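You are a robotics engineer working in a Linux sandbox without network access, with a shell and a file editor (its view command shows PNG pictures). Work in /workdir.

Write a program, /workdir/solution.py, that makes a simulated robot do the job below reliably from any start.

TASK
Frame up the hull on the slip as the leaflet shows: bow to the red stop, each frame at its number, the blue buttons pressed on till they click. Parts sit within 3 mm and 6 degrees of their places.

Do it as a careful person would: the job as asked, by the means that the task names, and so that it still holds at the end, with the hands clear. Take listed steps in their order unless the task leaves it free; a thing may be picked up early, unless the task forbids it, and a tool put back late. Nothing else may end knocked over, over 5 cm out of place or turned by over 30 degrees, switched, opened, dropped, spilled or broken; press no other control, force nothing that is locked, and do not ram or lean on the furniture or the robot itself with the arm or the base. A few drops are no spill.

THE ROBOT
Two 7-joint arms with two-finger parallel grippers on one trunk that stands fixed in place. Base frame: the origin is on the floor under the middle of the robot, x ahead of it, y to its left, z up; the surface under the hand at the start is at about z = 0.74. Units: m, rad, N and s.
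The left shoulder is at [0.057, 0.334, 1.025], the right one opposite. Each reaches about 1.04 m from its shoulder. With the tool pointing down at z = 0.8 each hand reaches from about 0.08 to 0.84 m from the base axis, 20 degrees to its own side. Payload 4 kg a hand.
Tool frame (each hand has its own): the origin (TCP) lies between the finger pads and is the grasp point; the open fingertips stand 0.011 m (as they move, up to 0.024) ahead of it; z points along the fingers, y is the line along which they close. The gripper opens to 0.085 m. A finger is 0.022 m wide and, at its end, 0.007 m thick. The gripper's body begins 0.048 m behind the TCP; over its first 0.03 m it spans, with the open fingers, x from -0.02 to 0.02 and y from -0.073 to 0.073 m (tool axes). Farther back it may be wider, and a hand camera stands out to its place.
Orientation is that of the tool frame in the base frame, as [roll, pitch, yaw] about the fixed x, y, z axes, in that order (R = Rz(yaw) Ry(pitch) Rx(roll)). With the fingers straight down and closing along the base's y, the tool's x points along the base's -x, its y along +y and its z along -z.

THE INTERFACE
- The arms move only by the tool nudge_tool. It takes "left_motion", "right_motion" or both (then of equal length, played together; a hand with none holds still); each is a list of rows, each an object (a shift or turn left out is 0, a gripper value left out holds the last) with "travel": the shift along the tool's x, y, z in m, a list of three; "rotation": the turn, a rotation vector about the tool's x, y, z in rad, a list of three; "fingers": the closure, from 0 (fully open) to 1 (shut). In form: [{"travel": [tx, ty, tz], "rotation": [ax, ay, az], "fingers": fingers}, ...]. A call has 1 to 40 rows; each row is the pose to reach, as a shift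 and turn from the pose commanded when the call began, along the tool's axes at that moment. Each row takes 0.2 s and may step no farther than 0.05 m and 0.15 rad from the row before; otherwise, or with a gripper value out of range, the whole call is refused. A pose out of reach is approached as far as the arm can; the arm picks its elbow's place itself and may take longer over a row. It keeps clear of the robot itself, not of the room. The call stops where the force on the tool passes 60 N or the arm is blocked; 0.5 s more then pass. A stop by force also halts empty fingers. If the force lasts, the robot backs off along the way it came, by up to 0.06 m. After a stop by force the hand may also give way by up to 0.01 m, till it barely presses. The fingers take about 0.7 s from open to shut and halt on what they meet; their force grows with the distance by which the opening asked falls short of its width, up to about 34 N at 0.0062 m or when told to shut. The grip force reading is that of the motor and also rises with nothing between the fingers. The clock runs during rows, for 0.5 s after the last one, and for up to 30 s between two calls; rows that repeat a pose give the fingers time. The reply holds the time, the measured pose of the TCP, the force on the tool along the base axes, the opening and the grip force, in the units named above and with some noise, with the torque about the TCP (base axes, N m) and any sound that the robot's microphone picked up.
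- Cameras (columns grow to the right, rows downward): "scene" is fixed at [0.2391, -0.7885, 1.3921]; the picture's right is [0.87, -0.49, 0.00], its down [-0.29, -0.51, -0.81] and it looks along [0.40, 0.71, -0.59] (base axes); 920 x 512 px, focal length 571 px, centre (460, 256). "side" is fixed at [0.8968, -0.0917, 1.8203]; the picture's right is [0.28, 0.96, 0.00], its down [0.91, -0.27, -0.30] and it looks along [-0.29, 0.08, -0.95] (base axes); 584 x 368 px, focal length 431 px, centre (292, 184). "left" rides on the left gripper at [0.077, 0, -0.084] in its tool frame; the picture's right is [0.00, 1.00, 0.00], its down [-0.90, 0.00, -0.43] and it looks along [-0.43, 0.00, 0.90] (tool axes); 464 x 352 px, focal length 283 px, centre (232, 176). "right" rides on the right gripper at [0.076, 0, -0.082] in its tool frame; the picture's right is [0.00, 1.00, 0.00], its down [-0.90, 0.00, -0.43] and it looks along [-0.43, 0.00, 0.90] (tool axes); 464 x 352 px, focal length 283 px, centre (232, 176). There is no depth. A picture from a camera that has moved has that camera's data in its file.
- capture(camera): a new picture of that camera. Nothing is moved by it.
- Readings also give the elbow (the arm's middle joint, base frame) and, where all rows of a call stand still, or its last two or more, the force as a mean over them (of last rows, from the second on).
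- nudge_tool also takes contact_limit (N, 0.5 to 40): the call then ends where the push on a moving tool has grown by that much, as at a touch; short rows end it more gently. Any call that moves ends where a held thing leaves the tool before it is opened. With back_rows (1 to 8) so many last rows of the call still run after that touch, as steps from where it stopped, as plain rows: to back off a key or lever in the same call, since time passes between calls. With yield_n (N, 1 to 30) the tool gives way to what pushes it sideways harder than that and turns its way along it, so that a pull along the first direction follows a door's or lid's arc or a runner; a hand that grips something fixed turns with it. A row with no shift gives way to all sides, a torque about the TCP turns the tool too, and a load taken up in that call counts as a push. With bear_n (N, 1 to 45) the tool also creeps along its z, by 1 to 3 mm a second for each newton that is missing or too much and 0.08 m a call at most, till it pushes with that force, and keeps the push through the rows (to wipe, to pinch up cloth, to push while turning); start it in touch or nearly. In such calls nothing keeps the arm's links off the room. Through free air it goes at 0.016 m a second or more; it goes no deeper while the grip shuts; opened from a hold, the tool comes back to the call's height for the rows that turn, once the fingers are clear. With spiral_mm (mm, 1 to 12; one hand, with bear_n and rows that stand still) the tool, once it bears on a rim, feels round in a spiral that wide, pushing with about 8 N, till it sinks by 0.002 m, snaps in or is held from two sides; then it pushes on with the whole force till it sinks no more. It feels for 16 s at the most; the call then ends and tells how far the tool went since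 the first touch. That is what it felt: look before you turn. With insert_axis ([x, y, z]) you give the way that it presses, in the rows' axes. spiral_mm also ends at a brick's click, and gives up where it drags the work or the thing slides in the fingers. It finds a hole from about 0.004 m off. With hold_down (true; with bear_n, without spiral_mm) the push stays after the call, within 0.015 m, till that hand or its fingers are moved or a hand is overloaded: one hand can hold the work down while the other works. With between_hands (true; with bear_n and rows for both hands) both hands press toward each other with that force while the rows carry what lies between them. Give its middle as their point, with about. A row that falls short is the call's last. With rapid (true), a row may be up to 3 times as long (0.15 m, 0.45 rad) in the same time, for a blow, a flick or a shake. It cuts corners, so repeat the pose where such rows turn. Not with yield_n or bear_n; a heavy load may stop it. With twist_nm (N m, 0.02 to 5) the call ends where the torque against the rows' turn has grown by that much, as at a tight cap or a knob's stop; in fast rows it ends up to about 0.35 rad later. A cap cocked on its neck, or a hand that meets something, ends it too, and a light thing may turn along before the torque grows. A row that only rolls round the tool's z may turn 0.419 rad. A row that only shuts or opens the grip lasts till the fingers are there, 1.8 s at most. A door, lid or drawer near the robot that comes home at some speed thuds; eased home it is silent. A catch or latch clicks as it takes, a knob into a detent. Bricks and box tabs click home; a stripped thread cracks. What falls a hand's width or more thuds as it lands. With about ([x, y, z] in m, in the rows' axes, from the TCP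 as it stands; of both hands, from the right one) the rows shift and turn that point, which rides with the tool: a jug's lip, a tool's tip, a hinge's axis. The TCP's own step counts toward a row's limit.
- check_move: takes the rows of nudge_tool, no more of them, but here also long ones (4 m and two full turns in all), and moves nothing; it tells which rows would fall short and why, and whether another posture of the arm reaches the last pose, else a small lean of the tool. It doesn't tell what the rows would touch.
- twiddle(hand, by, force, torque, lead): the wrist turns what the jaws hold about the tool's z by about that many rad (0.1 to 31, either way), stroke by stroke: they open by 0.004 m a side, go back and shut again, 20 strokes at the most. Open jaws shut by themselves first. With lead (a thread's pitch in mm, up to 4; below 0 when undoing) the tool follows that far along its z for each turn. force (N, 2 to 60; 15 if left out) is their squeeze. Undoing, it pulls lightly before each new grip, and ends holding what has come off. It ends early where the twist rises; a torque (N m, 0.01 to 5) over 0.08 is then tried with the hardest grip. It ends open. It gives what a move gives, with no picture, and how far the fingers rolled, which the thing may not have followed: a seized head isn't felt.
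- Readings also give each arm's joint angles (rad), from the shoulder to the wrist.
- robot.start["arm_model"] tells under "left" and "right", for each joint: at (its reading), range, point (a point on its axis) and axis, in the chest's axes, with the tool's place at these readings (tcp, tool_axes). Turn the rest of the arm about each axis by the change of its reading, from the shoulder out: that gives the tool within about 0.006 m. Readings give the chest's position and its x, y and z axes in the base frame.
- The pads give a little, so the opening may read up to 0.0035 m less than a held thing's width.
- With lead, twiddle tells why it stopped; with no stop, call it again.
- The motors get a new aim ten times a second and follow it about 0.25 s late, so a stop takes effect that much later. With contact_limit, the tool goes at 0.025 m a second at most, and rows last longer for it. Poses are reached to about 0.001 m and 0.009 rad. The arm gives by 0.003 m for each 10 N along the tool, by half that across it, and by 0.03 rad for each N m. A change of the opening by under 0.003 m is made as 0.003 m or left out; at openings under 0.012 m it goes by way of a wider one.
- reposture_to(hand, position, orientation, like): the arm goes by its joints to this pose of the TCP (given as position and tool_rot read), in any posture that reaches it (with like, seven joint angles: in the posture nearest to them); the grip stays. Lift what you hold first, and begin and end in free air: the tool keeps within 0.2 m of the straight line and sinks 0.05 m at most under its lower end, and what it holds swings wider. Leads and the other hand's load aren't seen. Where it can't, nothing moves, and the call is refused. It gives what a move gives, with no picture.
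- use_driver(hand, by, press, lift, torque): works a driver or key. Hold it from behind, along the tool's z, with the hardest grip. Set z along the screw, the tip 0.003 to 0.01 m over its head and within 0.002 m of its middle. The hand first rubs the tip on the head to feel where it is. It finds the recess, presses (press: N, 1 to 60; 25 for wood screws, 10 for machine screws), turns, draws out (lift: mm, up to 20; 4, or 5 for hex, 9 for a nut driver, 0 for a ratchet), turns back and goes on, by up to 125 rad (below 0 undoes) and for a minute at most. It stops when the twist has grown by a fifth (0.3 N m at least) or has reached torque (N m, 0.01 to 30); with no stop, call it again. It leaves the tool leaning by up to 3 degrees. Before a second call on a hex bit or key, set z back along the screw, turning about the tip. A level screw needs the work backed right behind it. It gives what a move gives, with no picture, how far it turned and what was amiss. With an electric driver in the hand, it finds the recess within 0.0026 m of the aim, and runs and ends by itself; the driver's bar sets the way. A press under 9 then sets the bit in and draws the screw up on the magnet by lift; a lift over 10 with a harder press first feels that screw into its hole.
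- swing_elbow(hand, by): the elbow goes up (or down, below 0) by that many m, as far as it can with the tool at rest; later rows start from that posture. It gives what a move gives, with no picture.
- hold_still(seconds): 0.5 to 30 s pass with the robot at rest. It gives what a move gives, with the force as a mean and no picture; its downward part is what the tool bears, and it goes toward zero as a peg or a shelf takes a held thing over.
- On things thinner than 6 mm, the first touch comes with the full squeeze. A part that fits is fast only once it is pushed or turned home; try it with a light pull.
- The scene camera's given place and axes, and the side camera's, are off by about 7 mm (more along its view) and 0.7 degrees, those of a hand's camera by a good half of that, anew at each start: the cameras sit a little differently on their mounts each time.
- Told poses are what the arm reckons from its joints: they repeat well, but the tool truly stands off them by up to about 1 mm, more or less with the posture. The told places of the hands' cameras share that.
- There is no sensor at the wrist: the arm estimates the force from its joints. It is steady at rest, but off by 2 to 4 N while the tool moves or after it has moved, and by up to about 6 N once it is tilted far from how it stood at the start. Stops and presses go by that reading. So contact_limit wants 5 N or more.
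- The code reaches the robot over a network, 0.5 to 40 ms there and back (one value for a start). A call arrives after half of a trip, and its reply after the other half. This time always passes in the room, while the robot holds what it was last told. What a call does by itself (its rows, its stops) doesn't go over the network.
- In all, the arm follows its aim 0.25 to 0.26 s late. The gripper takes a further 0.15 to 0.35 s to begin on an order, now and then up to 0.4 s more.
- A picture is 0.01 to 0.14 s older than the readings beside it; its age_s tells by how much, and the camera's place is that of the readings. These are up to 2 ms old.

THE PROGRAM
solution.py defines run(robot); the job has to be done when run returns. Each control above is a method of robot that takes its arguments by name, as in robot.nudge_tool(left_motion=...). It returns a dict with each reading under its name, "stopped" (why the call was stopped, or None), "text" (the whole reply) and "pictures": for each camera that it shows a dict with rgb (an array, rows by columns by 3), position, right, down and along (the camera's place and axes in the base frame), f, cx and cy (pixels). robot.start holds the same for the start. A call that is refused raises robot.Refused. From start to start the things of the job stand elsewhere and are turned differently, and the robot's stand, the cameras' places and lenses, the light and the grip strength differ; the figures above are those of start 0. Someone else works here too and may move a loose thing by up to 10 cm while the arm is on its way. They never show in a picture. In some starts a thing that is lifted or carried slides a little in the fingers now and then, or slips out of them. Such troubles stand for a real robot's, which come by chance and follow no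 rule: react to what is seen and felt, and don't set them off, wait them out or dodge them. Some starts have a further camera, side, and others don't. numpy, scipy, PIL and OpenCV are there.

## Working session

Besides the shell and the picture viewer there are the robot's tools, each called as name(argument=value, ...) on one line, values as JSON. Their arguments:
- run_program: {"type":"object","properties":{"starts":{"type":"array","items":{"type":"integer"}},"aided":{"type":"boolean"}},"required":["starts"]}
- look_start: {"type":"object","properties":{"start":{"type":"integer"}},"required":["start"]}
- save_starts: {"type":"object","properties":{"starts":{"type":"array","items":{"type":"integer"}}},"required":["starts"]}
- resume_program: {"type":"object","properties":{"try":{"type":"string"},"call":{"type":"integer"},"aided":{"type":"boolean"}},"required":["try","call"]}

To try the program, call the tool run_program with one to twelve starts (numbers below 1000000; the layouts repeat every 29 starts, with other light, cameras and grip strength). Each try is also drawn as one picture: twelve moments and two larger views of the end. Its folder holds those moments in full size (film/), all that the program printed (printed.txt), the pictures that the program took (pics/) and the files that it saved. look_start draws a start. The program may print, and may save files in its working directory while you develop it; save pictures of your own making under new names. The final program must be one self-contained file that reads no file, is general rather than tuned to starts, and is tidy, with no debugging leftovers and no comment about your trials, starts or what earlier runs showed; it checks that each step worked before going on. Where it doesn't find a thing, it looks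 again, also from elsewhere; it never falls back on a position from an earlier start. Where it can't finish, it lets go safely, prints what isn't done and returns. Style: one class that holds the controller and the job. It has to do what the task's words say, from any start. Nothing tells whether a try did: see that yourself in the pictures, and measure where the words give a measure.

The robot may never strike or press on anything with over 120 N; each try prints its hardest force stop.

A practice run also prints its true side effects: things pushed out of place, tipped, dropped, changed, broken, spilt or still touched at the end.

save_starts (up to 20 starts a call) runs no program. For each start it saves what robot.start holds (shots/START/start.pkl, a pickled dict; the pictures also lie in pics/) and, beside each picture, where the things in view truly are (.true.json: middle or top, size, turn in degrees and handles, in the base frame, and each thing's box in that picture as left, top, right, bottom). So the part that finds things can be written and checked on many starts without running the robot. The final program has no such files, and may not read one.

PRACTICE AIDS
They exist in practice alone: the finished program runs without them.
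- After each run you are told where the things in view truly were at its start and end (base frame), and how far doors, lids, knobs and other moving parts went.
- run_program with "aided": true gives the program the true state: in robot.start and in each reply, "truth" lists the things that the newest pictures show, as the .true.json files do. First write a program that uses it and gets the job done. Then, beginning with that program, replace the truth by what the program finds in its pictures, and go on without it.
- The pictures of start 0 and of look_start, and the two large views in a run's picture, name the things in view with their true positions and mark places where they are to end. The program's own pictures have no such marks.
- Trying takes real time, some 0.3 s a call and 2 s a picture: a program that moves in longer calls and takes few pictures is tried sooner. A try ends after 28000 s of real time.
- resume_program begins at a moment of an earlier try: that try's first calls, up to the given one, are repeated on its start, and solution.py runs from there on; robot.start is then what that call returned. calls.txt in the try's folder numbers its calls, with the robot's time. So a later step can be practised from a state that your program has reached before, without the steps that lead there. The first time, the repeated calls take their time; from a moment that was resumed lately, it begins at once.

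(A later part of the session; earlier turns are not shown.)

```bash
cd /workdir && cat src/c_fit.py src/d_find.py
```

```text
# ---------------------------------------------------------------- fitting shapes to pictures

def loosen(node, shift, turn):
    """Makes a node's pose T an unknown, with how far it may be off along (mm) and about (degrees) its own axes."""
    node.expected = node.T.copy()
    node.spread = np.r_[np.broadcast_to(shift, 3) * MM, np.broadcast_to(turn, 3) * DEG]
    return node


def back(link):
    """A link of a chain, taken the other way."""
    return inverse(link) if isinstance(link, np.ndarray) else Record(reverse=link)


def link_pose(link):
    if isinstance(link, np.ndarray):
        return link
    return inverse(link.reverse.T) if hasattr(link, "reverse") else link.T


def chain_pose(chain):
    result = np.eye(4)
    for link in chain:
        result = result @ link_pose(link)
    return result


def sighting(view, shape, chain, covers=(), keep=None):
    """A shape in a picture. The chain's links lead from the camera to the shape; covers are
    pairs of a shape and its chain that may hide it; keep picks among its edge points."""
    return Record(view=view, shape=shape, chain=chain, covers=covers, keep=keep, support=0.0, evidence=0.0)


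def project(view, points):
    return view.centre + view.f * points[..., :2] / np.maximum(points[..., 2:], 0.01)


def sample(image, pixels):
    flat = np.asarray(pixels, np.float32).reshape(-1, 2)
    block = np.resize(flat, (len(flat) // 256 + 1, 256, 2))
    values = cv2.remap(image, block, None, cv2.INTER_LINEAR, borderMode=cv2.BORDER_REPLICATE)
    return values.reshape(-1, *image.shape[2:])[:len(flat)].reshape(pixels.shape[:-1] + image.shape[2:])


def visible_edges(seen):
    """The indices of the edge points that the camera sees."""
    shape, view, T = seen.shape, seen.view, chain_pose(seen.chain)
    points = apply(T, shape.points)
    normals = shape.normals @ T[:3, :3].T
    facing = np.einsum("ij,ikj->ik", -unit(points), normals) > 0
    pixels = project(view, points)
    printed = shape.shade != 0
    good = np.where(printed, facing[:, 0], np.where(shape.rim_only, facing[:, 0] != facing[:, 1], facing.any(1)))
    good &= (points[:, 2] > 0.03) & (pixels > 3).all(1) & (pixels < view.size - 4).all(1)
    good &= np.linalg.norm(np.cross(unit(points), shape.tangents @ T[:3, :3].T), axis=1) > 0.2
    if seen.keep is not None:
        good &= seen.keep
    index = np.flatnonzero(good)
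    lifted = points + 0.3 * MM * np.where(printed[:, None], normals[:, 0], normals.sum(1))
    for cover, chain in ((shape, seen.chain), *seen.covers):
        index = index[~blocked(cover, chain_pose(chain), lifted[index], np.zeros(3))]
    return index


def edge_geometry(seen, index, unknowns):
    """Pixels and normals of edge points, and how far they go along the normals with each unknown."""
    T = chain_pose(seen.chain)
    points, tangents = apply(T, seen.shape.points[index]), seen.shape.tangents[index] @ T[:3, :3].T
    depth = points[:, 2:]
    along = unit(tangents[:, :2] - points[:, :2] * tangents[:, 2:] / depth)
    across = np.c_[along[:, 1], -along[:, 0]]
    pull = seen.view.f / depth * np.c_[across, -(across * points[:, :2]).sum(1) / depth[:, 0]]
    jacobian = np.zeros((len(index), 6 * len(unknowns)))
    before = np.eye(4)
    for link in seen.chain:
        after = before @ link_pose(link)
        node, frame, sign = (link.reverse, before, -1) if hasattr(link, "reverse") else (link, after, 1)
        for k, candidate in enumerate(unknowns):
            if candidate is node:
                local = pull @ frame[:3, :3]
                jacobian[:, 6 * k:6 * k + 6] += sign * np.c_[local, np.cross(apply(inverse(frame), points), local)]
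        before = after
    return project(seen.view, points), across, pull, jacobian


STEP = 0.5


def edge_profiles(seen, unknowns, reach):
    """Across each visible edge point: how much each place within reach (pixels) looks like that edge."""
    index = visible_edges(seen)
    if len(index) == 0:
        return None
    shape, view = seen.shape, seen.view
    pixels, across, pull, jacobian = edge_geometry(seen, index, unknowns)
    steps = np.arange(-reach - 2, reach + 2 + STEP / 2, STEP)
    line = pixels[:, None] + steps[:, None] * across[:, None]
    along = across[:, None, ::-1] * (1, -1)
    colours = sum(sample(view.colour, line + k * along) for k in (-1, 0, 1)) / 3
    change = gaussian_filter1d(colours, 1.3, axis=1, order=1) / STEP
    slope = np.linalg.norm(change, axis=2)
    strength = slope / (slope + view.contrast)
    peak = (slope > np.roll(slope, 1, 1)) & (slope >= np.roll(slope, -1, 1))
    curve = np.roll(slope, 1, 1) + np.roll(slope, -1, 1) - 2 * slope
    places = steps + STEP * np.clip((np.roll(slope, 1, 1) - np.roll(slope, -1, 1)) / (2 * curve - 1e-9), -0.5, 0.5)
    peak[:, :3] = peak[:, -3:] = False
    normals = shape.normals[index] @ chain_pose(seen.chain)[:3, :3].T
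    shade = shape.shade[index, None]
    inward = -np.sign((pull * np.where(shade, normals[:, 1], normals.sum(1))).sum(1))[:, None]
    within = sample(view.stuff, line + 1.3 * (inward * across)[:, None])[np.arange(len(index)), :, shape.colour[index]]
    match = np.where(peak & (shade * inward * change[..., 0] >= 0), strength * (0.1 + 0.9 * within), 0)
    crowd = np.bincount(shape.edge[index])[shape.edge[index]]
    weight = shape.emphasis[index] / (1 + crowd / 12) * (1 - 0.9 * sample(view.claimed, pixels))
    return Record(seen=seen, index=index, jacobian=jacobian, places=places, match=match, weight=weight,
                  filled=within[:, len(steps) // 2])


def prior_terms(unknowns):
    spread = np.concatenate([node.spread for node in unknowns])
    return np.concatenate([offset(node.expected, node.T) for node in unknowns]), spread


def nudge_unknowns(unknowns, step):
    for k, node in enumerate(unknowns):
        node.T = node.T @ pose(step[6 * k:6 * k + 3], step[6 * k + 3:6 * k + 6])


def stacked_profiles(sightings, unknowns, reach):
    found = [p for p in (edge_profiles(seen, unknowns, reach) for seen in sightings) if p]
    if not found:
        return None
    return Record(each=found, **{name: np.concatenate([getattr(p, name) for p in found])
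                                 for name in ("jacobian", "places", "match", "filled", "weight")})


def search(sightings, unknowns, reach):
    """Moves the unknowns, within their spread, to where most edges find a match."""
    edges = stacked_profiles(sightings, unknowns, reach)
    if edges is None:
        return
    random = np.random.default_rng(0)
    rows = random.permutation(len(edges.weight))[:500]
    jacobian, match, weight = edges.jacobian[rows], edges.match[rows], edges.weight[rows]
    off, spread = prior_terms(unknowns)
    steps = -off + 1.3 * spread * random.normal(size=(3000, len(spread)))
    steps[0] = 0
    for blur in np.geomspace(max(reach / 5, 1.0), 0.7, 5):
        soft = np.zeros_like(match)
        for k in range(-int(2.5 * blur / STEP), int(2.5 * blur / STEP) + 1):
            soft = np.maximum(soft, np.roll(match, k, 1) * np.exp(-0.5 * (k * STEP / blur) ** 2))
        soft[:, [0, -1]] = 0
        columns = np.clip(np.rint(steps @ jacobian.T / STEP).astype(int) + match.shape[1] // 2, 0, match.shape[1] - 1)
        score = soft[np.arange(len(rows)), columns] @ weight / weight.sum()
        score -= 0.002 * (((off + steps) / spread) ** 2).sum(1)
        best = steps[np.argsort(-score)[:40]]
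        scatter = np.linalg.inv(jacobian.T @ jacobian / len(rows) / (0.6 * blur) ** 2 + np.diag(9 / spread ** 2))
        steps = np.vstack([best, np.repeat(best, 40, 0) + random.normal(size=(1600, len(spread))) @ np.linalg.cholesky(scatter).T])
    nudge_unknowns(unknowns, best[0])


def refine(sightings, unknowns, widths=(1.5, 1.0, 0.7, 0.6)):
    """Robust least squares on the nearest matches. Returns the share of edges that agree among those
    that fix the first unknown's place in its weakest direction: a mere line leaves one direction open."""
    for width in widths:
        edges = stacked_profiles(sightings, unknowns, 4)
        if edges is None:
            return 0.0
        off, spread = prior_terms(unknowns)
        step, rows = np.zeros(len(spread)), np.arange(len(edges.weight))
        for _ in range(4):
            miss = edges.places - (edges.jacobian @ step)[:, None]
            closeness = edges.match * np.exp(-0.5 * (miss / width) ** 2)
            nearest = closeness.argmax(1)
            weight = edges.weight * closeness[rows, nearest] / 0.3 ** 2
            information = edges.jacobian.T @ (weight[:, None] * edges.jacobian) + np.diag(spread ** -2.0)
            step = np.linalg.solve(information, edges.jacobian.T @ (weight * edges.places[rows, nearest]) - off / spread ** 2)
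        nudge_unknowns(unknowns, step)
    agree = (edges.match * np.exp(-0.5 * miss ** 2)).max(1) - 0.5 * (1 - edges.filled)
    first = 0
    for one in edges.each:
        part = slice(first, first + len(one.index))
        one.agree, one.miss, first = agree[part], miss[rows, nearest][part], part.stop
        one.seen.support, one.seen.evidence = one.agree @ one.weight, one.weight.sum()
    global LAST; LAST = edges.each  # DEV
    shifts = edges.jacobian[:, :3]
    whole, agreed = (shifts.T @ (weight[:, None] * shifts) for weight in (edges.weight, edges.weight * agree))
    return np.linalg.eigvals(np.linalg.solve(whole + 1e-4 * np.trace(whole) * np.eye(3), agreed)).real.min()


def support(sightings):
    """The share of these sightings' edges that agreed at the last fit; too few edges count for less."""
    return sum(seen.support for seen in sightings) / max(sum(seen.evidence for seen in sightings), 12)


def ramp(values, low, high):
    return np.clip((values - low) / (high - low), 0, 1)


def make_view(picture):
    """A picture, with how much each pixel looks like wood, blue or red plastic, and the green mat."""
    rgb = np.asarray(picture["rgb"], np.float32)
    logs = np.log(cv2.GaussianBlur(rgb, (0, 0), 0.5) + 8)
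    red, blue = logs[..., 0] - logs[..., 1], logs[..., 2] - logs[..., 1]
    wood = ramp(red - blue + 0.1 * ramp(rgb[..., 0], 235, 255), 0.08, 0.22) * ramp(red, -0.25, -0.1)
    wood = np.maximum(wood, 0.8 * ramp(-logs[..., 1], -np.log(62), -np.log(46)) * ramp(red, -0.22, -0.08))
    stuff = [wood, ramp(blue - red, 0.18, 0.32) * ramp(blue, 0.05, 0.15), ramp(red + blue, 0.1, 0.3), np.ones_like(red)]
    return Record(rgb=rgb, colour=cv2.cvtColor(rgb, cv2.COLOR_RGB2YCrCb) * np.float32([1, 1.5, 1.5]),
                  stuff=np.dstack(stuff), mat=ramp(-red, 0.1, 0.2) * ramp(-blue, 0.03, 0.1), contrast=5.0,
                  claimed=np.zeros_like(red), hidden=np.zeros(red.shape, np.uint8),
                  f=picture["f"], size=np.array(rgb.shape[1::-1]), centre=np.array([picture["cx"], picture["cy"]]) - 0.5,
                  told=pose_from_axes(picture["position"], picture["right"], picture["down"], picture["along"]))

# ---------------------------------------------------------------- finding shapes in pictures

CELL = 2 * MM
SECTORS = 16


def edge_pixels(view):
    """The picture's edge pixels, with their normals and strengths."""
    smooth = cv2.GaussianBlur(view.colour, (0, 0), 0.7)
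    dx, dy = (cv2.Sobel(smooth, cv2.CV_32F, *order) for order in ((1, 0), (0, 1)))
    rows, columns = np.nonzero(cv2.Canny(dx.astype(np.int16), dy.astype(np.int16), 16, 32, L2gradient=True))
    xx, xy, yy = (cv2.GaussianBlur((a * b).sum(2), (0, 0), 1.0)[rows, columns] for a, b in ((dx, dx), (dx, dy), (dy, dy)))
    angle = np.arctan2(2 * xy, xx - yy) / 2
    slope = np.sqrt((dx ** 2 + dy ** 2).sum(2))[rows, columns] / 8
    return np.c_[columns, rows].astype(float), np.c_[np.cos(angle), np.sin(angle)], slope / (slope + view.contrast)


def on_level(view, pixels, level):
    """Where the rays of these pixels meet the level plane at that height."""
    camera = inverse(chain_pose(view.chain))
    rays = np.c_[(pixels - view.centre) / view.f, np.ones(len(pixels))] @ camera[:3, :3].T
    return camera[:2, 3] + rays[:, :2] * (level - camera[2, 3]) / np.minimum(rays[:, 2:], -1e-6)


def claim(view, known):
    """Marks the edges of known things in the view, so that they count little for anything else."""
    view.claimed = np.zeros_like(view.claimed)
    for seen in known:
        pixels, across, _, _ = edge_geometry(seen, visible_edges(seen), [])
        along = across[:, ::-1] * (3, -3)
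        strokes = np.rint(np.stack([pixels - along, pixels + along], 1)).astype(np.int32)
        cv2.polylines(view.claimed, strokes, False, 1, 2)


def unexplained(view):
    """The edge pixels that are neither on the hand nor claimed, both ways round."""
    pixels, normals, strength = edge_pixels(view)
    free = (view.claimed + view.hidden)[pixels[:, 1].astype(int), pixels[:, 0].astype(int)] == 0
    return np.tile(pixels[free], (2, 1)), np.vstack([normals[free], -normals[free]]), np.tile(strength[free], 2)


def edge_maps(views, edges, colour, level, corner, size):
    """Over a grid at that level, for each outward direction: the views' mean evidence of a rim of that colour."""
    total, count = np.zeros((SECTORS, *size), np.float32), np.zeros(size, np.float32)
    cells = np.stack([*np.indices(size), np.zeros(size)], -1) * CELL + (*corner, level)
    for view, (pixels, normals, strength) in zip(views, edges):
        inner, outer = (sample(view.stuff, pixels + side * normals)[:, colour] for side in (-1.5, 1.5))
        value = strength * inner * (1 - 0.35 * outer * (colour != ANY))
        place = on_level(view, pixels, level)
        along = on_level(view, pixels + normals[:, ::-1] * (1, -1), level) - place
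        sector = (heading(along.T) - np.pi / 2) * SECTORS / (2 * np.pi)
        cell = np.rint((place - corner) / CELL).astype(int)
        good = (value > 0.1) & (cell >= 0).all(1) & (cell < size).all(1)
        maps = np.zeros_like(total)
        for nearest in (np.floor(sector[good]), np.ceil(sector[good])):
            np.maximum.at(maps, (nearest.astype(int) % SECTORS, *cell[good].T), value[good])
        total += [np.maximum(layer, 0.75 * cv2.dilate(layer, None)) for layer in maps]
        seen_at = project(view, apply(chain_pose(view.chain), cells)).astype(np.float32)
        count += cv2.remap(1 - view.hidden, seen_at, None, cv2.INTER_NEAREST)
    return (250 * total / np.maximum(count, np.maximum(total.max(0), 1))).astype(np.uint16)


def rim_points(shape, rest):
    """Points on the level edges of a shape resting so: place, outward heading and colour."""
    points, normals = apply(rest, shape.points), shape.normals @ rest[:3, :3].T
    level = np.abs(shape.tangents @ rest[2, :3]) < 0.1
    outward = normals.sum(1)
    upper = (outward[:, 2] > 0.3) & ~blocked(shape, rest, points + 0.3 * MM * outward, Z)
    lower = points[:, 2] < points[:, 2].min() + 0.5 * MM
    good = level & (shape.shade == 0) & (upper | lower & (points[:, 2].max() > points[:, 2].min() + 10 * MM))
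    heights = np.round(points[:, 2] / MM)
    good &= [np.sum(good & (heights == height)) > 0.12 * good.sum() for height in heights]
    index = np.flatnonzero(good)
    index = index[np.linspace(0, len(index) - 1, min(len(index), 64)).astype(int)]
    return points[index, :2], heights[index] * MM, heading(outward[index].T), shape.colour[index]


def propose(views, edges, shape, rest, low, high, count):
    """The likeliest poses of a shape that rests so, shifted and turned about the vertical, with its origin in a box."""
    places, heights, headings, colours = rim_points(shape, rest)
    reach, length = np.linalg.norm(places, axis=1).max(), np.ptp(places[:, 0])
    margin = int(reach / CELL) + 2
    size = np.ceil((high - low) / CELL).astype(int)
    maps = {key: edge_maps(views, edges, *key, low - margin * CELL, size + 2 * margin) for key in set(zip(colours, heights))}
    best, best_yaw = np.zeros(size, np.uint16), np.zeros(size)
    half_turn = any(np.allclose((rest @ twin @ inverse(rest))[2, :3], Z) for twin in shape.twins[1:])
    for yaw in np.arange(0, np.pi if half_turn else 2 * np.pi, min(1.5 * CELL / reach, 0.15)):
        cells = np.rint(places @ pose(turn=yaw * Z)[:2, :2].T / CELL).astype(int) + margin
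        sectors = np.rint((headings + yaw) * SECTORS / (2 * np.pi)).astype(int) % SECTORS
        score = np.zeros(size, np.uint16)
        for (i, j), sector, key in zip(cells, sectors, zip(colours, heights)):
            score += maps[key][sector, i:i + size[0], j:j + size[1]]
        along = np.rint(0.7 * length * np.array([np.cos(yaw), np.sin(yaw)]) / CELL).astype(int)
        score -= np.minimum(score, np.maximum(np.roll(score, along, (0, 1)), np.roll(score, -along, (0, 1))) // 3)
        best_yaw[score > best] = yaw
        np.maximum(best, score, out=best)
    found = []
    while len(found) < count and best.max() > 0.15 * 250 * len(places):
        cell = np.array(np.unravel_index(best.argmax(), size))
        found.append(pose((*(low + cell * CELL), 0), best_yaw[tuple(cell)] * Z) @ rest)
        spot = cv2.boxPoints((cell[::-1].tolist(), (10, max(reach / CELL, 10)), -best_yaw[tuple(cell)] / DEG))
        cv2.fillConvexPoly(best, np.rint(spot).astype(np.int32), 0)
    return found


def hand_mask(view, covers):
    """1 where the camera's own hand hides the scene."""
    mask = np.zeros(view.size[::-1], np.uint8)
    for shape, chain in covers:
        for solid in shape.solids[:-1]:
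            corners = apply(chain_pose(chain), solid.corners)
            pixels = project(view, corners[corners[:, 2] > 0.015])
            cv2.fillConvexPoly(mask, cv2.convexHull(np.rint(pixels).astype(np.int32)), 1)
    return cv2.dilate(mask, None, iterations=2)


def blue_spots(view, level):
    """The places of the blue blobs in a picture that are about as large as a button at that level."""
    blue = ((view.stuff[..., BLUE] > 0.5) & (view.hidden == 0)).astype(np.uint8)
    _, _, stats, middles = cv2.connectedComponentsWithStats(cv2.morphologyEx(blue, cv2.MORPH_OPEN, np.ones((3, 3))))
    places = np.c_[on_level(view, middles[1:], level), np.full(len(middles) - 1, level)]
    widths = np.sqrt(stats[1:, cv2.CC_STAT_AREA]) * apply(chain_pose(view.chain), places)[:, 2] / view.f
    return places[(widths > 9 * MM) & (widths < 26 * MM)]


def darkness_of_end(view, T, height):
    """How squarely the view faces that end of a button, and how much darker its middle is than its rim."""
    face = chain_pose(view.chain) @ T @ pose(height * Z)
    facing = -np.sign(height - BUTTON.middle[2]) * face[:3, 2] @ unit(face[:3, 3])
    ring = np.c_[circle(0, 0, MM), np.zeros(20)]
    ring = ring[ring @ T[2, :3] > -0.3 * MM]
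    middle, rim = (np.median(sample(view.rgb, project(view, apply(face, radius * ring)))[:, 2]) for radius in (2, 6))
    return facing, 1 - (middle + 5) / (rim + 5)


GRID_STEP = 4 * MM
GRID = np.stack(np.meshgrid(np.arange(0.1, 1.0, GRID_STEP), np.arange(-0.9, 0.9, GRID_STEP), 0, indexing="ij"), -1)[:, :, 0]


def green_map(views, level):
    """Over the grid at that level: where some view shows the bare mat."""
    green = np.zeros(GRID.shape[:2], np.float32)
    for view in views:
        pixels = project(view, apply(chain_pose(view.chain), GRID + level * Z)).astype(np.float32)
        green = np.maximum(green, cv2.remap(view.mat * (1 - view.hidden), pixels, None, cv2.INTER_LINEAR))
    return (green > 0.6).astype(np.uint8)


def at_grid(values, points):
    cells = np.clip(np.rint((points - GRID[0, 0]) / GRID_STEP).astype(int)[:, :2], 0, np.array(values.shape) - 1)
    return values[cells[:, 0], cells[:, 1]]


def middle_of_mat(views, level):
    """The middle of the largest green patch, or None."""
    green = cv2.morphologyEx(green_map(views, level), cv2.MORPH_OPEN, np.ones((4, 4)))
    labels = cv2.connectedComponents(cv2.dilate(green, None, iterations=6))[1] * green
    if np.count_nonzero(labels) < 3000:
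        return None
    inner = GRID[labels == np.bincount(labels[labels > 0]).argmax()]
    return np.percentile(inner, (0.5, 99.5), axis=0).mean(0) + level * Z
```

```bash
cd /workdir && cat src/e_kin.py src/f_plan.py && sed -n 1,420p src/g_robot.py
```

```text
# ---------------------------------------------------------------- the arms' reach

HAND_LENGTH = 0.31


def arm_model(start, hand):
    model = start["arm_model"][hand]
    chest = pose_from_axes(start["chest position"], *np.array(start["chest axes"], float))
    tool = pose_from_axes(model["tcp"], *np.array(model["tool_axes"], float))
    return Record(at=np.array(model["at"]), range=np.array(model["range"]), tool=chest @ tool,
                  points=apply(chest, model["point"]), axes=unit(np.array(model["axis"]) @ chest[:3, :3].T))


def forward(arm, joints):
    """The tool's pose at these joint angles, its Jacobian, and a point on each joint's axis."""
    T, points, axes = np.eye(4), np.zeros((7, 3)), np.zeros((7, 3))
    for k in range(7):
        points[k], axes[k] = apply(T, arm.points[k]), T[:3, :3] @ arm.axes[k]
        T = T @ turned(arm.axes[k] * (joints[k] - arm.at[k]), arm.points[k])
    T = T @ arm.tool
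    return T, np.vstack([np.cross(axes, T[:3, 3] - points).T, axes.T]), points


def posture(arm, target):
    """Joint angles for a tool pose, with the elbow up and room left in every joint. None if there are none."""
    wrist = apply(target, -HAND_LENGTH * Z) - arm.points[1]
    if not 0.29 < np.linalg.norm(wrist) < 0.716:
        return None
    joints = np.array([-heading(wrist), 0.5, 0, 1.5, 0, 1.1, 0])
    joints[6] = (joints[0] * -1 - heading(target[:, 0]) + np.pi) % (2 * np.pi) - np.pi
    for _ in range(25):
        T, jacobian, _ = forward(arm, joints)
        error = np.r_[target[:3, 3] - T[:3, 3], 0.3 * turn_of(target @ inverse(T)), -0.1 * joints[2]]
        if np.abs(error).max() < 0.002:
            joints = (joints + np.pi) % (2 * np.pi) - np.pi
            return joints if (np.abs(joints - arm.range.mean(1)) < np.ptp(arm.range, axis=1) / 2 - 0.13).all() else None
        system = np.vstack([jacobian * np.c_[[1, 1, 1, 0.3, 0.3, 0.3]], 0.1 * np.eye(7)[2]])
        step = system.T @ np.linalg.solve(system @ system.T + 1e-4 * np.eye(7), error)
        joints += step * min(1, 0.6 / np.abs(step).max())
    return None


def arm_line(arm, joints):
    """Points along the middle of the arm, from the shoulder to the gripper's body."""
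    tool, _, points = forward(arm, joints)
    corners = [points[1], points[3], points[5], apply(tool, -0.16 * Z)]
    return np.vstack([np.linspace(a, b, 10) for a, b in zip(corners, corners[1:])])


def apart(line, other):
    return np.linalg.norm(line[:, None] - other, axis=2).min()


def between(start, end, shift=0.04, turn=0.12):
    """Poses on the straight way from start (left out) to end, no farther apart than these steps."""
    step = offset(start, end)
    count = int(np.ceil(max(np.linalg.norm(step[:3]) / shift, np.linalg.norm(step[3:]) / turn, 1e-6)))
    return [start @ pose(step[:3] * k / count, step[3:] * k / count) for k in range(1, count + 1)]


def swing(start, end):
    """Postures on the way from one (left out) to another, with the joints turning evenly."""
    return np.linspace(start, end, int(np.abs((end - start) * (3, 3, 2, 2, 1, 1, 1)).max() / 0.15) + 2)[1:]

# ---------------------------------------------------------------- the parts and the ways to hold them

def pinch(spot, closing, toward, tilt, width, opening, cost=0.0, beyond=6):
    """A grasp in a part's axes: the pads come in that way, leaning about the closing line, till they reach the spot."""
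    along = pose(turn=tilt * DEG * closing)[:3, :3] @ toward
    across = np.cross(closing, along)
    deepest = (PAD * MM @ [across @ toward, along @ toward]).max()
    tip = np.array(spot) * MM + beyond * MM * (along - (along @ toward) * toward) - deepest * toward
    return Record(T=pose_from_axes(tip - fingertip(width * MM) * along, across, closing, along),
                  width=width * MM, opening=opening * MM, cost=cost)


def from_above(spots, closing, width, opening):
    return [pinch(spot, side * closing, -Z, tilt, width, opening, abs(spot[0]) / 50)
            for spot in spots for side in (1, -1) for tilt in range(-36, 37, 12)]


def by_edges(places, height, faces=(1,)):
    """Grasps for a plate that lies flat."""
    return [pinch((x, -face * (PLY / 2 + 0.3), height / 2), side * Z, -face * Y, 0, height, height + 13, abs(x) / 100)
            for x in places for side in (1, -1) for face in faces]


def button_grasps():
    """By its side, deep or shallow and at a slant from either end; and by its two ends."""
    width, middle = 2 * BUTTON_RADIUS, BUTTON_HEIGHT / 2
    slants = [(0, 3.5), (0, -1.5), (12, 3.5), (24, 4), (24, -1.5), (36, 4.5), (48, 5), (60, 5)]
    by_side = [pinch((0, 0, middle - end * depth), Y, -end * Z, side * tilt, width, 29, (depth < 0) * 0.7, 3)
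               for end in (1, -1) for tilt, depth in slants for side in (1, -1)[:1 + (tilt > 0)]]
    return by_side + [pinch((0, 0.6, middle), side * Z, -Y, 0, BUTTON_HEIGHT, 28) for side in (1, -1)]


def make_part(name, kind, shape, seat, depth, grasps):
    """Seat is its pose in the hull, depth how far it travels down into it. T is its pose in its holder's axes."""
    return Record(name=name, kind=kind, shape=shape, seat=seat, depth=depth * MM, grasps=grasps,
                  T=None, holder=None, grasp=None, seated=False, tried=[])


def kit():
    """The parts in the leaflet's order."""
    def at(x, y, z, yaw=0):
        return pose(np.array([x, y, z]) * MM, yaw * DEG * Z)

    grasps = from_above([(x, 0, 32) for x in (0, -45, 45, -90, 90)], Y, PLY, 22) + by_edges((-57, 57), KEEL_TOP, (1, -1))
    parts = [make_part("keel", "keel", KEEL, at(-0.5, 0, 0), 10, grasps)]
    for k, x in enumerate(STATIONS):
        grasps = from_above([(18, 0, 30)], Y, PLY, 20) + by_edges((-15, 15), FRAME_HEIGHT)
        parts.append(make_part(f"frame {k + 1}", "frame", FRAMES[k], at(x, 0, KEEL_TOP - FRAME_HEIGHT, 90), FRAME_HEIGHT, grasps))
    for name, y in (("port stringer", NOTCH), ("starboard stringer", -NOTCH)):
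        grasps = from_above([(0, 0, 4), (38, 0, 4), (76, 0, 4)], Y, PLY, 18) + by_edges((0, 40), STRINGER_HEIGHT)
        parts.append(make_part(name, "stringer", STRINGER, at(-19, y, KEEL_TOP - STRINGER_HEIGHT), STRINGER_HEIGHT, grasps))
    for name, shape, x, hatch in (("aft deck", AFT_DECK, -81, 40), ("fore deck", FORE_DECK, 84, 26)):
        grasps = from_above([(0, 0, 7)], Y, 28, 44) + from_above([(0, 0, 7)], X, hatch, hatch + 16)
        parts.append(make_part(name, name, shape, at(x, 0, KEEL_TOP), 13, grasps))
    for name, x in (("aft button", PEGS[0]), ("fore button", PEGS[-1])):
        parts.append(make_part(name, "button", BUTTON, at(x, 0, KEEL_TOP + PLY), 9, button_grasps()))
    return parts


def resting(shape, turn, level):
    """The pose of a shape that is turned so and rests on that level, with its middle over the origin."""
    T = pose(turn=turn) @ pose(-shape.middle)
    return raised(T, level - lowest([(shape, T)]))


def strain(joints):
    """How awkward a posture is: the arm stretched, or the wrist near the end of its turn."""
    return 3 * max(0, 0.9 - joints[3]) + 2 * max(0, abs(joints[6]) - 2.3) + 2 * max(0, abs(joints[5]) - 1.7)


def vantage(target, azimuth, slant, distance):
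    """The pose of a camera that looks at the target from that side, so far off the vertical, over its fingers."""
    along = -pose(turn=azimuth * DEG * Z)[:3, :3] @ [np.sin(slant * DEG), 0, np.cos(slant * DEG)]
    down = unit(Z - along[2] * along)
    return pose_from_axes(target - distance * along, np.cross(down, along), down, along)


def upright_tool(at, azimuth):
    """The tool pointing down, with its camera on that side."""
    return pose(at, azimuth * DEG * Z) @ pose(turn=np.pi * X)

# ---------------------------------------------------------------- the robot and its job

OPEN = 0.085
CLEARANCE = 0.135
HOVER = 0.02
RELEASE = 7 * MM
SEEN = 0.38
TRIES = 9
TRACE = False  # DEV


def other(hand):
    return "right" if hand == "left" else "left"


def side_of(hand):
    return 1 if hand == "left" else -1


class Shipwright:
    """Moves the arms, keeps track of the parts and builds the hull.

    A step that goes wrong raises RuntimeError; the job then clears the hands, looks again and goes on.
    """

    def __init__(self, robot):
        self.robot = robot
        self.reading = robot.start
        self.arms = {hand: arm_model(robot.start, hand) for hand in HANDS}
        self.mounts = {hand: Record(T=inverse(self.tool(hand)) @ make_view(robot.start["pictures"][hand]).told)
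                       for hand in HANDS}
        self.parts = kit()
        self.keel = self.parts[0]
        self.slip = Record(name="slip", shape=SLIP, T=None, holder=None)
        self.mat = Record(name="mat", shape=MAT, T=pose((0.5, 0, 0.74 + MAT_THICKNESS * MM)), holder=None)
        self.bare = np.zeros(GRID.shape[:2], np.uint8)
        self.doubtful = []
        self.clicks = 0

    # ------------------------------------------------------------ what is where

    def tool(self, hand):
        turn = Rotation.from_euler("xyz", self.reading[hand + "_tool_rot"])
        return pose(self.reading[hand + "_position"], turn.as_rotvec())

    def gap(self, hand):
        return float(np.clip(self.reading[hand + "_finger_gap"], 0, OPEN))

    def joints(self, hand):
        return np.array(self.reading[hand + "_joint angles"])

    @property
    def level(self):
        return self.mat.T[2, 3]

    def things(self):
        return [thing for thing in (self.mat, self.slip, *self.parts) if thing.T is not None]

    def hull(self):
        return [self.slip, *(part for part in self.parts if part.holder in ("slip", "keel"))]

    def held(self, hand):
        return [part for part in self.parts if part.holder == hand]

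    def carriers(self, holder):
        """The things under a part, from the table up."""
        return {"slip": [self.slip], "keel": [self.slip, self.keel]}.get(holder, [])

    def holder_pose(self, holder):
        return self.tool(holder) if holder in HANDS else chain_pose(self.carriers(holder))

    def where(self, thing):
        return self.holder_pose(thing.holder) @ thing.T

    def middle(self, thing):
        return apply(self.where(thing), thing.shape.middle)

    def give(self, part, holder):
        part.T, part.holder = inverse(self.holder_pose(holder)) @ self.where(part), holder

    def lose(self, part, why):
        part.T = part.holder = None
        raise RuntimeError(why)

    def goal(self, part):
        """Where the part is to go: the keel into the groove, all else onto the keel as it stands."""
        return self.slip.T @ part.seat if part is self.keel else self.where(self.keel) @ part.seat

    def obstacles(self, but=None):
        """The things at rest on the mat and the table, and the space behind the mat where the leaflet leans."""
        things = [thing for thing in self.things()[1:] if thing is not but and thing.holder not in HANDS]
        return [(thing.shape, self.where(thing)) for thing in things] + [(BACKDROP, self.mat.T @ pose(MAT_HALF[0] * MM * X))]

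    def on_mat(self, points, margin):
        return (np.abs(apply(inverse(self.mat.T), points)[:, :2]) < MAT_HALF * MM + margin).all(1)

    def carried(self, hand, tool):
        return hand_bodies(tool, self.gap(hand)) + [(part.shape, tool @ part.T) for part in self.held(hand)]

    def aloft(self, tool, bodies):
        """The tool's pose raised till these bodies clear all on the table."""
        return raised(tool, max(0, self.level + CLEARANCE - lowest(bodies)))

    # ------------------------------------------------------------ moving

    def call(self, control, **arguments):
        """Runs a control, counts the clicks, notices a part that has left the fingers, and tells whether it was stopped."""
        try:
            self.reading = getattr(self.robot, control)(**arguments)
        except self.robot.Refused as refusal:
            raise RuntimeError(f"{control} was refused: {refusal}") from None
        note(control, self.reading["stopped"], self.reading.get("heard", ""))  # DEV
        self.clicks += "snap" in str(self.reading.get("heard"))
        for hand in HANDS:
            for part in self.held(hand):
                if self.gap(hand) < part.grasp.width - 3 * MM:
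                    self.lose(part, "it slipped out of the fingers")
        return bool(self.reading["stopped"])

    def follow(self, hand, waypoints, guard=None):
        """Moves through these poses. With a guard (N) it ends at a touch."""
        steps = [offset(self.tool(hand), waypoint) for waypoint in (*waypoints, waypoints[-1])]
        rows = [{"travel": list(step[:3]), "rotation": list(step[3:])} for step in steps]
        return self.call("nudge_tool", **{hand + "_motion": rows}, **({"contact_limit": guard} if guard else {}))

    def move(self, hand, target, guard=None, step=0.04):
        start = self.tool(hand)
        return self.follow(hand, between(start, target, max(step, np.linalg.norm((target - start)[:3, 3]) / 38)), guard)

    def settle(self, hand, target):
        """Moves as near to the target as the arm's steps allow."""
        for _ in range(3):
            shift, turn = (target - self.tool(hand))[:3, 3], offset(self.tool(hand), target)[3:]
            if np.linalg.norm(shift[:2]) < 0.55 * MM and abs(shift[2]) < 1.5 * MM and np.abs(turn).max() < 0.006:
                return
            if self.move(hand, target):
                raise RuntimeError("the arm was stopped")

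    def fingers(self, hand, gap):
        if abs(gap - self.gap(hand)) > 1 * MM:
            self.call("nudge_tool", **{hand + "_motion": [{"fingers": float(1 - gap / OPEN)}] * 2})

    def rise(self, hand):
        tool = self.tool(hand)
        above = self.aloft(tool, self.carried(hand, tool))
        if above[2, 3] > tool[2, 3] + 5 * MM and self.move(hand, above, step=0.025):
            raise RuntimeError("the arm was stopped on its way up")

    def is_free(self, hand, joints):
        """Whether the arm, its hand and its load are clear of everything in this posture."""
        bodies, second = self.carried(hand, forward(self.arms[hand], joints)[0]), other(hand)
        return (lowest(bodies) > self.level + 0.05
                and apart(arm_line(self.arms[hand], joints), arm_line(self.arms[second], self.joints(second))) > 0.125
                and not clash(bodies, self.obstacles() + self.carried(second, self.tool(second)), 12 * MM))

    def route(self, hand, target):
        """Poses with postures that lead to the target by free swings of the joints, or None."""
        detours = [[]]
        for back_by, up in ((0.08, 0.03), (0.0, 0.08), (0.16, 0.08), (-0.08, 0.08)):
            ends = [pose([-back_by, 0, up]) @ end for end in (self.tool(hand), target)]
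            detours += [ends[:1], ends[1:], ends]
        for detour in detours:
            stops = [(tool, posture(self.arms[hand], tool)) for tool in (*detour, target)]
            corners = [self.joints(hand), *(joints for _, joints in stops)]
            if all(joints is not None for joints in corners):
                if all(self.is_free(hand, joints) for a, b in zip(corners, corners[1:]) for joints in swing(a, b)):
                    return stops
        return None

    def travel(self, hand, target):
        """Takes the hand up and over to a pose in free air."""
        self.rise(hand)
        stops = self.route(hand, target)
        if stops is None:
            raise RuntimeError(f"the {hand} arm has no free way")
        for tool, joints in stops:
            angles = Rotation.from_matrix(tool[:3, :3]).as_euler("xyz")
            if self.call("reposture_to", hand=hand, position=list(tool[:3, 3]), orientation=list(angles), like=list(joints)):
                raise RuntimeError(f"the {hand} arm was stopped on its way")

    def can_travel(self, hand, tool):
        joints = posture(self.arms[hand], tool)
        return joints is not None and self.is_free(hand, joints) and self.route(hand, tool) is not None

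    def park(self, hand):
        spot = upright_tool([0.36, side_of(hand) * 0.56, self.level + 0.27], 0)
        if np.linalg.norm(self.tool(hand)[:3, 3] - spot[:3, 3]) > 0.02:
            self.travel(hand, spot)

    def within_reach(self, hand, tool):
        """The tool's pose, shifted along the table as little as the arm needs."""
        outward = unit((tool[:3, 3] - self.arms[hand].points[1]) * (1, 1, 0))
        for shift in sorted(np.arange(-0.3, 0.2, 0.02), key=abs):
            if posture(self.arms[hand], pose(shift * outward) @ tool) is not None:
                return pose(shift * outward) @ tool
        return tool

    # ------------------------------------------------------------ seeing

    def look(self, hand):
        view = make_view(self.robot.capture(camera=hand)["pictures"][hand])
        view.hand, view.tool, view.other_tool = hand, Record(T=self.tool(hand)), self.tool(other(hand))
        view.chain = [back(self.mounts[hand]), back(view.tool)]
        view.gripper = gripper_shape(round(self.gap(hand), 4))
        view.covers = [(view.gripper, view.chain[:1])]
        view.covers += [(shape, view.chain + [T]) for shape, T in hand_bodies(view.other_tool, self.gap(other(hand)))]
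        view.hidden = hand_mask(view, view.covers[:1])
        return view

    def look_from(self, hand, tools, gap=OPEN):
        """Pictures from those of the poses that the arm can get to, as they are asked for."""
        self.park(other(hand))
        for tool in tools:
            self.rise(hand)
            if self.can_travel(hand, tool):
                self.travel(hand, tool)
                self.fingers(hand, gap)
                self.call("hold_still", seconds=0.5)
                yield self.look(hand)

    def chain(self, view, thing):
        if thing.holder == view.hand:
            return [view.chain[0], thing]
        return view.chain + ([view.other_tool] if thing.holder in HANDS else self.carriers(thing.holder)) + [thing]

    def sightings(self, views, things):
        def covers(view, thing):
            return view.covers + [(cover.shape, self.chain(view, cover)) for cover in self.things() if cover is not thing]

        return [sighting(view, thing.shape, self.chain(view, thing), covers(view, thing)) for view in views for thing in things]

    def fit(self, views, thing, shift, yaw, reach, lift=1.0, tilt=0.7):
        """Fits the pose of a thing at rest to the views, and tells how well they bear it out.
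        It may be off by that shift and lift (mm), yaw and tilt (degrees), and by that reach in pixels."""
        seen = self.sightings(views, self.hull() if thing is self.slip else [thing])
        up = np.abs(self.where(thing)[2, :3])
        loosen(thing, shift + up * (lift - shift), tilt + up * (yaw - tilt))
        search(seen, [thing], reach)
        weakest = refine(seen, [thing])
        show(getattr(thing, "name", ""), seen)  # DEV
        thing.weakest, thing.share = weakest, support(seen)  # DEV
        return min(support(seen), 0.1 + 2 * weakest)

    # ------------------------------------------------------------ finding things

    def overview(self, round_):
        """Pictures of the whole mat; each round looks from other places."""
        spots = [[(0.10, 0.10, 0), (0.0, 0.13, -90), (-0.02, 0.52, 90)], [(-0.14, 0.03, -70), (0.05, 0.35, 0)],
                 [(0.10, 0.2, 60), (0.14, 0.42, 45)], [(-0.14, 0.25, 90), (-0.08, 0.3, -60)]][round_]
        views = []
        for hand in HANDS:
            side, camera = side_of(hand), pose(-self.mounts[hand].T[0, 3] * X)
            tools = [upright_tool(self.mat.T[:3, 3] + (x, side * y, 0.27), side * azimuth) @ camera for x, y, azimuth in spots]
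            views += self.look_from(hand, [self.within_reach(hand, tool) for tool in tools])
        return views

    def region(self, margin):
        """The near right and the far left corner of the mat with a margin."""
        return self.mat.T[:2, 3] + np.outer((-1, 1), MAT_HALF * MM + margin)

    def find_slip(self, views):
        """Finds the slip, with what stands on it, in whichever view shows it best."""
        found, rest = [(SEEN, self.slip.T)], pose((self.level + BOARD * MM) * Z)
        for view in views:
            claim(view, [])
            for T in propose([view], [unexplained(view)], SLIP, rest, *self.region(0.05), 2):
                for turn in (0, np.pi):
                    self.slip.T = T @ pose(turn=turn * Z)
                    share = self.fit([view], self.slip, 5, 1.5, 10, 3, 0.3)
                    in_view = len(visible_edges(self.sightings([view], [self.slip])[0]))
                    found.append((share * min(1, in_view / (400 if len(self.hull()) == 1 else 150)), self.slip.T))
        share, self.slip.T = max(found, key=lambda one: one[0])
        note("slip", np.round([f[0] for f in found], 2))  # DEV
        return share > SEEN

    def calibrate(self, views):
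        """Finds how each camera sits on its hand, from the finger pads and from the slip seen from three sides."""
        def pads(view):
            return sighting(view, view.gripper, view.chain[:1], keep=view.gripper.plain)

        close = []
        for hand in HANDS:
            for azimuth, gap in ((0, OPEN), (-65, 0.03), (65, 0.02)):
                tool = upright_tool(self.slip.T[:3, 3] + (-0.01, side_of(hand) * 0.06, CLEARANCE + 0.005), azimuth)
                close += self.look_from(hand, [self.within_reach(hand, tool)], gap)
            own = [pads(view) for view in views + close if view.hand == hand]
            search(own, [loosen(self.mounts[hand], 5, 0.5)], 24)
            refine(own, [self.mounts[hand]])
        if self.fit(close, self.slip, 4, 1, 14, 3, 0.1) < SEEN and not self.find_slip(close):
            raise RuntimeError("the slip was lost from sight")
        self.slip.T = pose(self.slip.T[:3, 3], heading(self.slip.T[:, 0]) * Z)
        self.mat.T[2, 3] = self.slip.T[2, 3] - BOARD * MM
        views = views + close
        seen = self.sightings(views, [self.slip]) + [pads(view) for view in views]
        unknowns = [loosen(self.slip, 3, (0.002, 0.002, 1)), *self.mounts.values(), *(loosen(view.tool, 0.4, 0.12) for view in views)]
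        refine(seen, unknowns, (3, 2, 1.5, 1, 0.7, 0.6))
        show("calibration", seen)  # DEV
        note("calibration", f"{support(seen):.2f}", self.slip.T[:3, 3], *(offset(m.expected, m.T) * 1e3 for m in self.mounts.values()))  # DEV
        self.mat.T[2, 3] = self.slip.T[2, 3] - BOARD * MM
        share = self.fit(views, self.mat, 5, 0.5, 10, 0.005, 0.001)
        note("mat", f"{share:.2f}", self.mat.T[:3, 3], turn_of(self.mat.T) / DEG)  # DEV
        for view in views:
            view.hidden = hand_mask(view, view.covers[:1])
        return views

    def rests(self, part, stray):
        """How a part may rest: its turn, the level under it, and how unsure its height and tilt are."""
        if "deck" in part.kind:
            return [(0 * X, self.level + height, 5, 6) for height in ((0, 0.02) if stray else (0.008,))]
        table, flat = self.level - MAT_THICKNESS * MM, [90 * DEG * X, -90 * DEG * X][:2 if part is self.keel else 1]
        if not stray:
            return [(0 * X, self.level, 1, 0.7)]
        return [(0 * X, table, 1, 0.7), *((turn, level, 3, 2) for turn in flat for level in (self.level, table))]

    def find_kind(self, views, group, stray):
        """Finds as many as it can of these parts of one kind; frames are told apart by their outlines."""
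        for view in views:
            claim(view, self.sightings([view], self.things()))
        edges, found = [unexplained(view) for view in views], []
        region = self.region(0.12 if stray or "deck" in group[0].kind else -0.002)
        for part in {id(part.shape): part for part in group}.values():
            for turn, level, lift, tilt in self.rests(part, stray):
                for T in propose(views, edges, part.shape, resting(part.shape, turn, level), *region, 3 + len(group) // (1 + stray)):
                    trial = Record(shape=part.shape, T=T, holder=None)
                    found.append((self.fit(views, trial, 4, 2.5, 10, lift, tilt) - self.doubt(trial), trial))
                    note("    ?", part.name, f"{trial.share:.2f} {trial.weakest:.2f}", self.middle(trial), np.round(turn_of(trial.T) / DEG, 1)) if trial.share > 0.3 and TRACE else 0  # DEV
        for share, trial in sorted(found, key=lambda one: -one[0]):
            waiting = [part for part in group if part.T is None and part.shape is trial.shape]
            if share > SEEN and waiting and not self.is_taken(trial):
                waiting[0].T = trial.T
                note("  found", waiting[0].name, f"{share:.2f}", self.middle(trial), np.round(turn_of(trial.T) / DEG, 1))  # DEV

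    def find_buttons(self, views, group):
        """Finds the blue spots that several views agree on. How a button lies is seen later, from close by."""
        spots = np.vstack([blue_spots(view, self.level + 4 * MM) for view in views])
        spots = spots[self.on_mat(spots, 0.15)]
        near = np.linalg.norm(spots[:, None] - spots, axis=2) < 0.011
        trials = [Record(shape=BUTTON, T=pose(spots[row].mean(0) - BUTTON.middle), holder=None) for row in near]
        for votes, trial in sorted(zip(near.sum(1), trials), key=lambda one: 30 * self.doubt(one[1]) - one[0]):
            waiting = [part for part in group if part.T is None]
            if waiting and not self.is_taken(trial):
                waiting[0].T = trial.T
                note("  found", waiting[0].name, votes, self.middle(trial))  # DEV

    def doubt(self, thing):
        """What speaks against a find: that the same was sought there in vain before."""
        return 0.06 * sum(shape is thing.shape and np.linalg.norm(place - self.middle(thing)) < 0.03 for shape, place in self.doubtful)

    def is_taken(self, trial):
        """Whether a known part is there."""
        for part in self.parts:
            if part.T is not None:
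                pieces = np.array_split(apply(inverse(self.where(part)) @ trial.T, trial.shape.wire), 12)
                shared = np.mean([reaches_into(part.shape, piece, 0.5 * MM) for piece in pieces])
                if shared > 0.3 or np.linalg.norm(self.middle(part) - self.middle(trial)) < 0.013:
                    return True
        return False

    def find_parts(self, views):
        self.bare |= green_map(views, self.level)
        for stray in (False, True):
            for kind in ("keel", "aft deck", "fore deck", "frame", "stringer"):
                group = [part for part in self.parts if part.kind == kind and part.T is None]
                if group:
                    self.find_kind(views, group, stray)
        self.find_buttons(views, self.parts[-2:])

    def first_survey(self):
        views = [make_view(picture) for picture in self.robot.start["pictures"].values()]
        for view in views:
            view.chain = [inverse(view.told)]
        self.find_mat(views)
        for round_ in range(4):
            views = self.overview(round_)
            self.find_mat(views)
            if self.find_slip(views):
                self.find_parts(self.calibrate(views))
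                return
        raise RuntimeError("the slip was not found")

    def find_mat(self, views):
        middle = middle_of_mat(views, self.level)
        if middle is not None:
            self.mat.T = pose(middle)

    def survey(self, wanted):
        """Looks over the table afresh, from ever more places till the wanted part is found."""
        views = []
        for round_ in range(4):
            views += self.overview(round_)
            for view in views:
                claim(view, [])
            if self.fit(views, self.slip, 2, 0.5, 5, 0.05, 0.002) < SEEN:
                self.find_slip(views[-4:])
            for part in self.parts:
                if part.holder is None:
                    part.T = None
            self.find_parts(views)
            if self.choose(wanted):
                return
        raise RuntimeError("it was not found")

    def choose(self, part):
        """Whether the part's place is known; if not, that of a later part of the same shape will do."""
        for twin in self.parts:
            if part.T is None and twin.shape is part.shape and twin.T is not None and twin.holder is None:
                part.T, twin.T = twin.T, None
        return part.T is not None

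    def confirm(self, part, share):
        if share < SEEN:
            self.doubtful.append((part.shape, self.middle(part)))
            self.lose(part, "it is not where it was")

    def examine(self, button):
        """Looks at a button from close by: whether it stands or lies, and which end has the hole."""
        middle = self.middle(button)
        hand = "left" if middle[1] > 0 else "right"
        tools = [vantage(middle, azimuth, 45, 0.22) @ inverse(self.mounts[hand].T) for azimuth in (0, 70, -70, 125, -125, 35, -35)]
```

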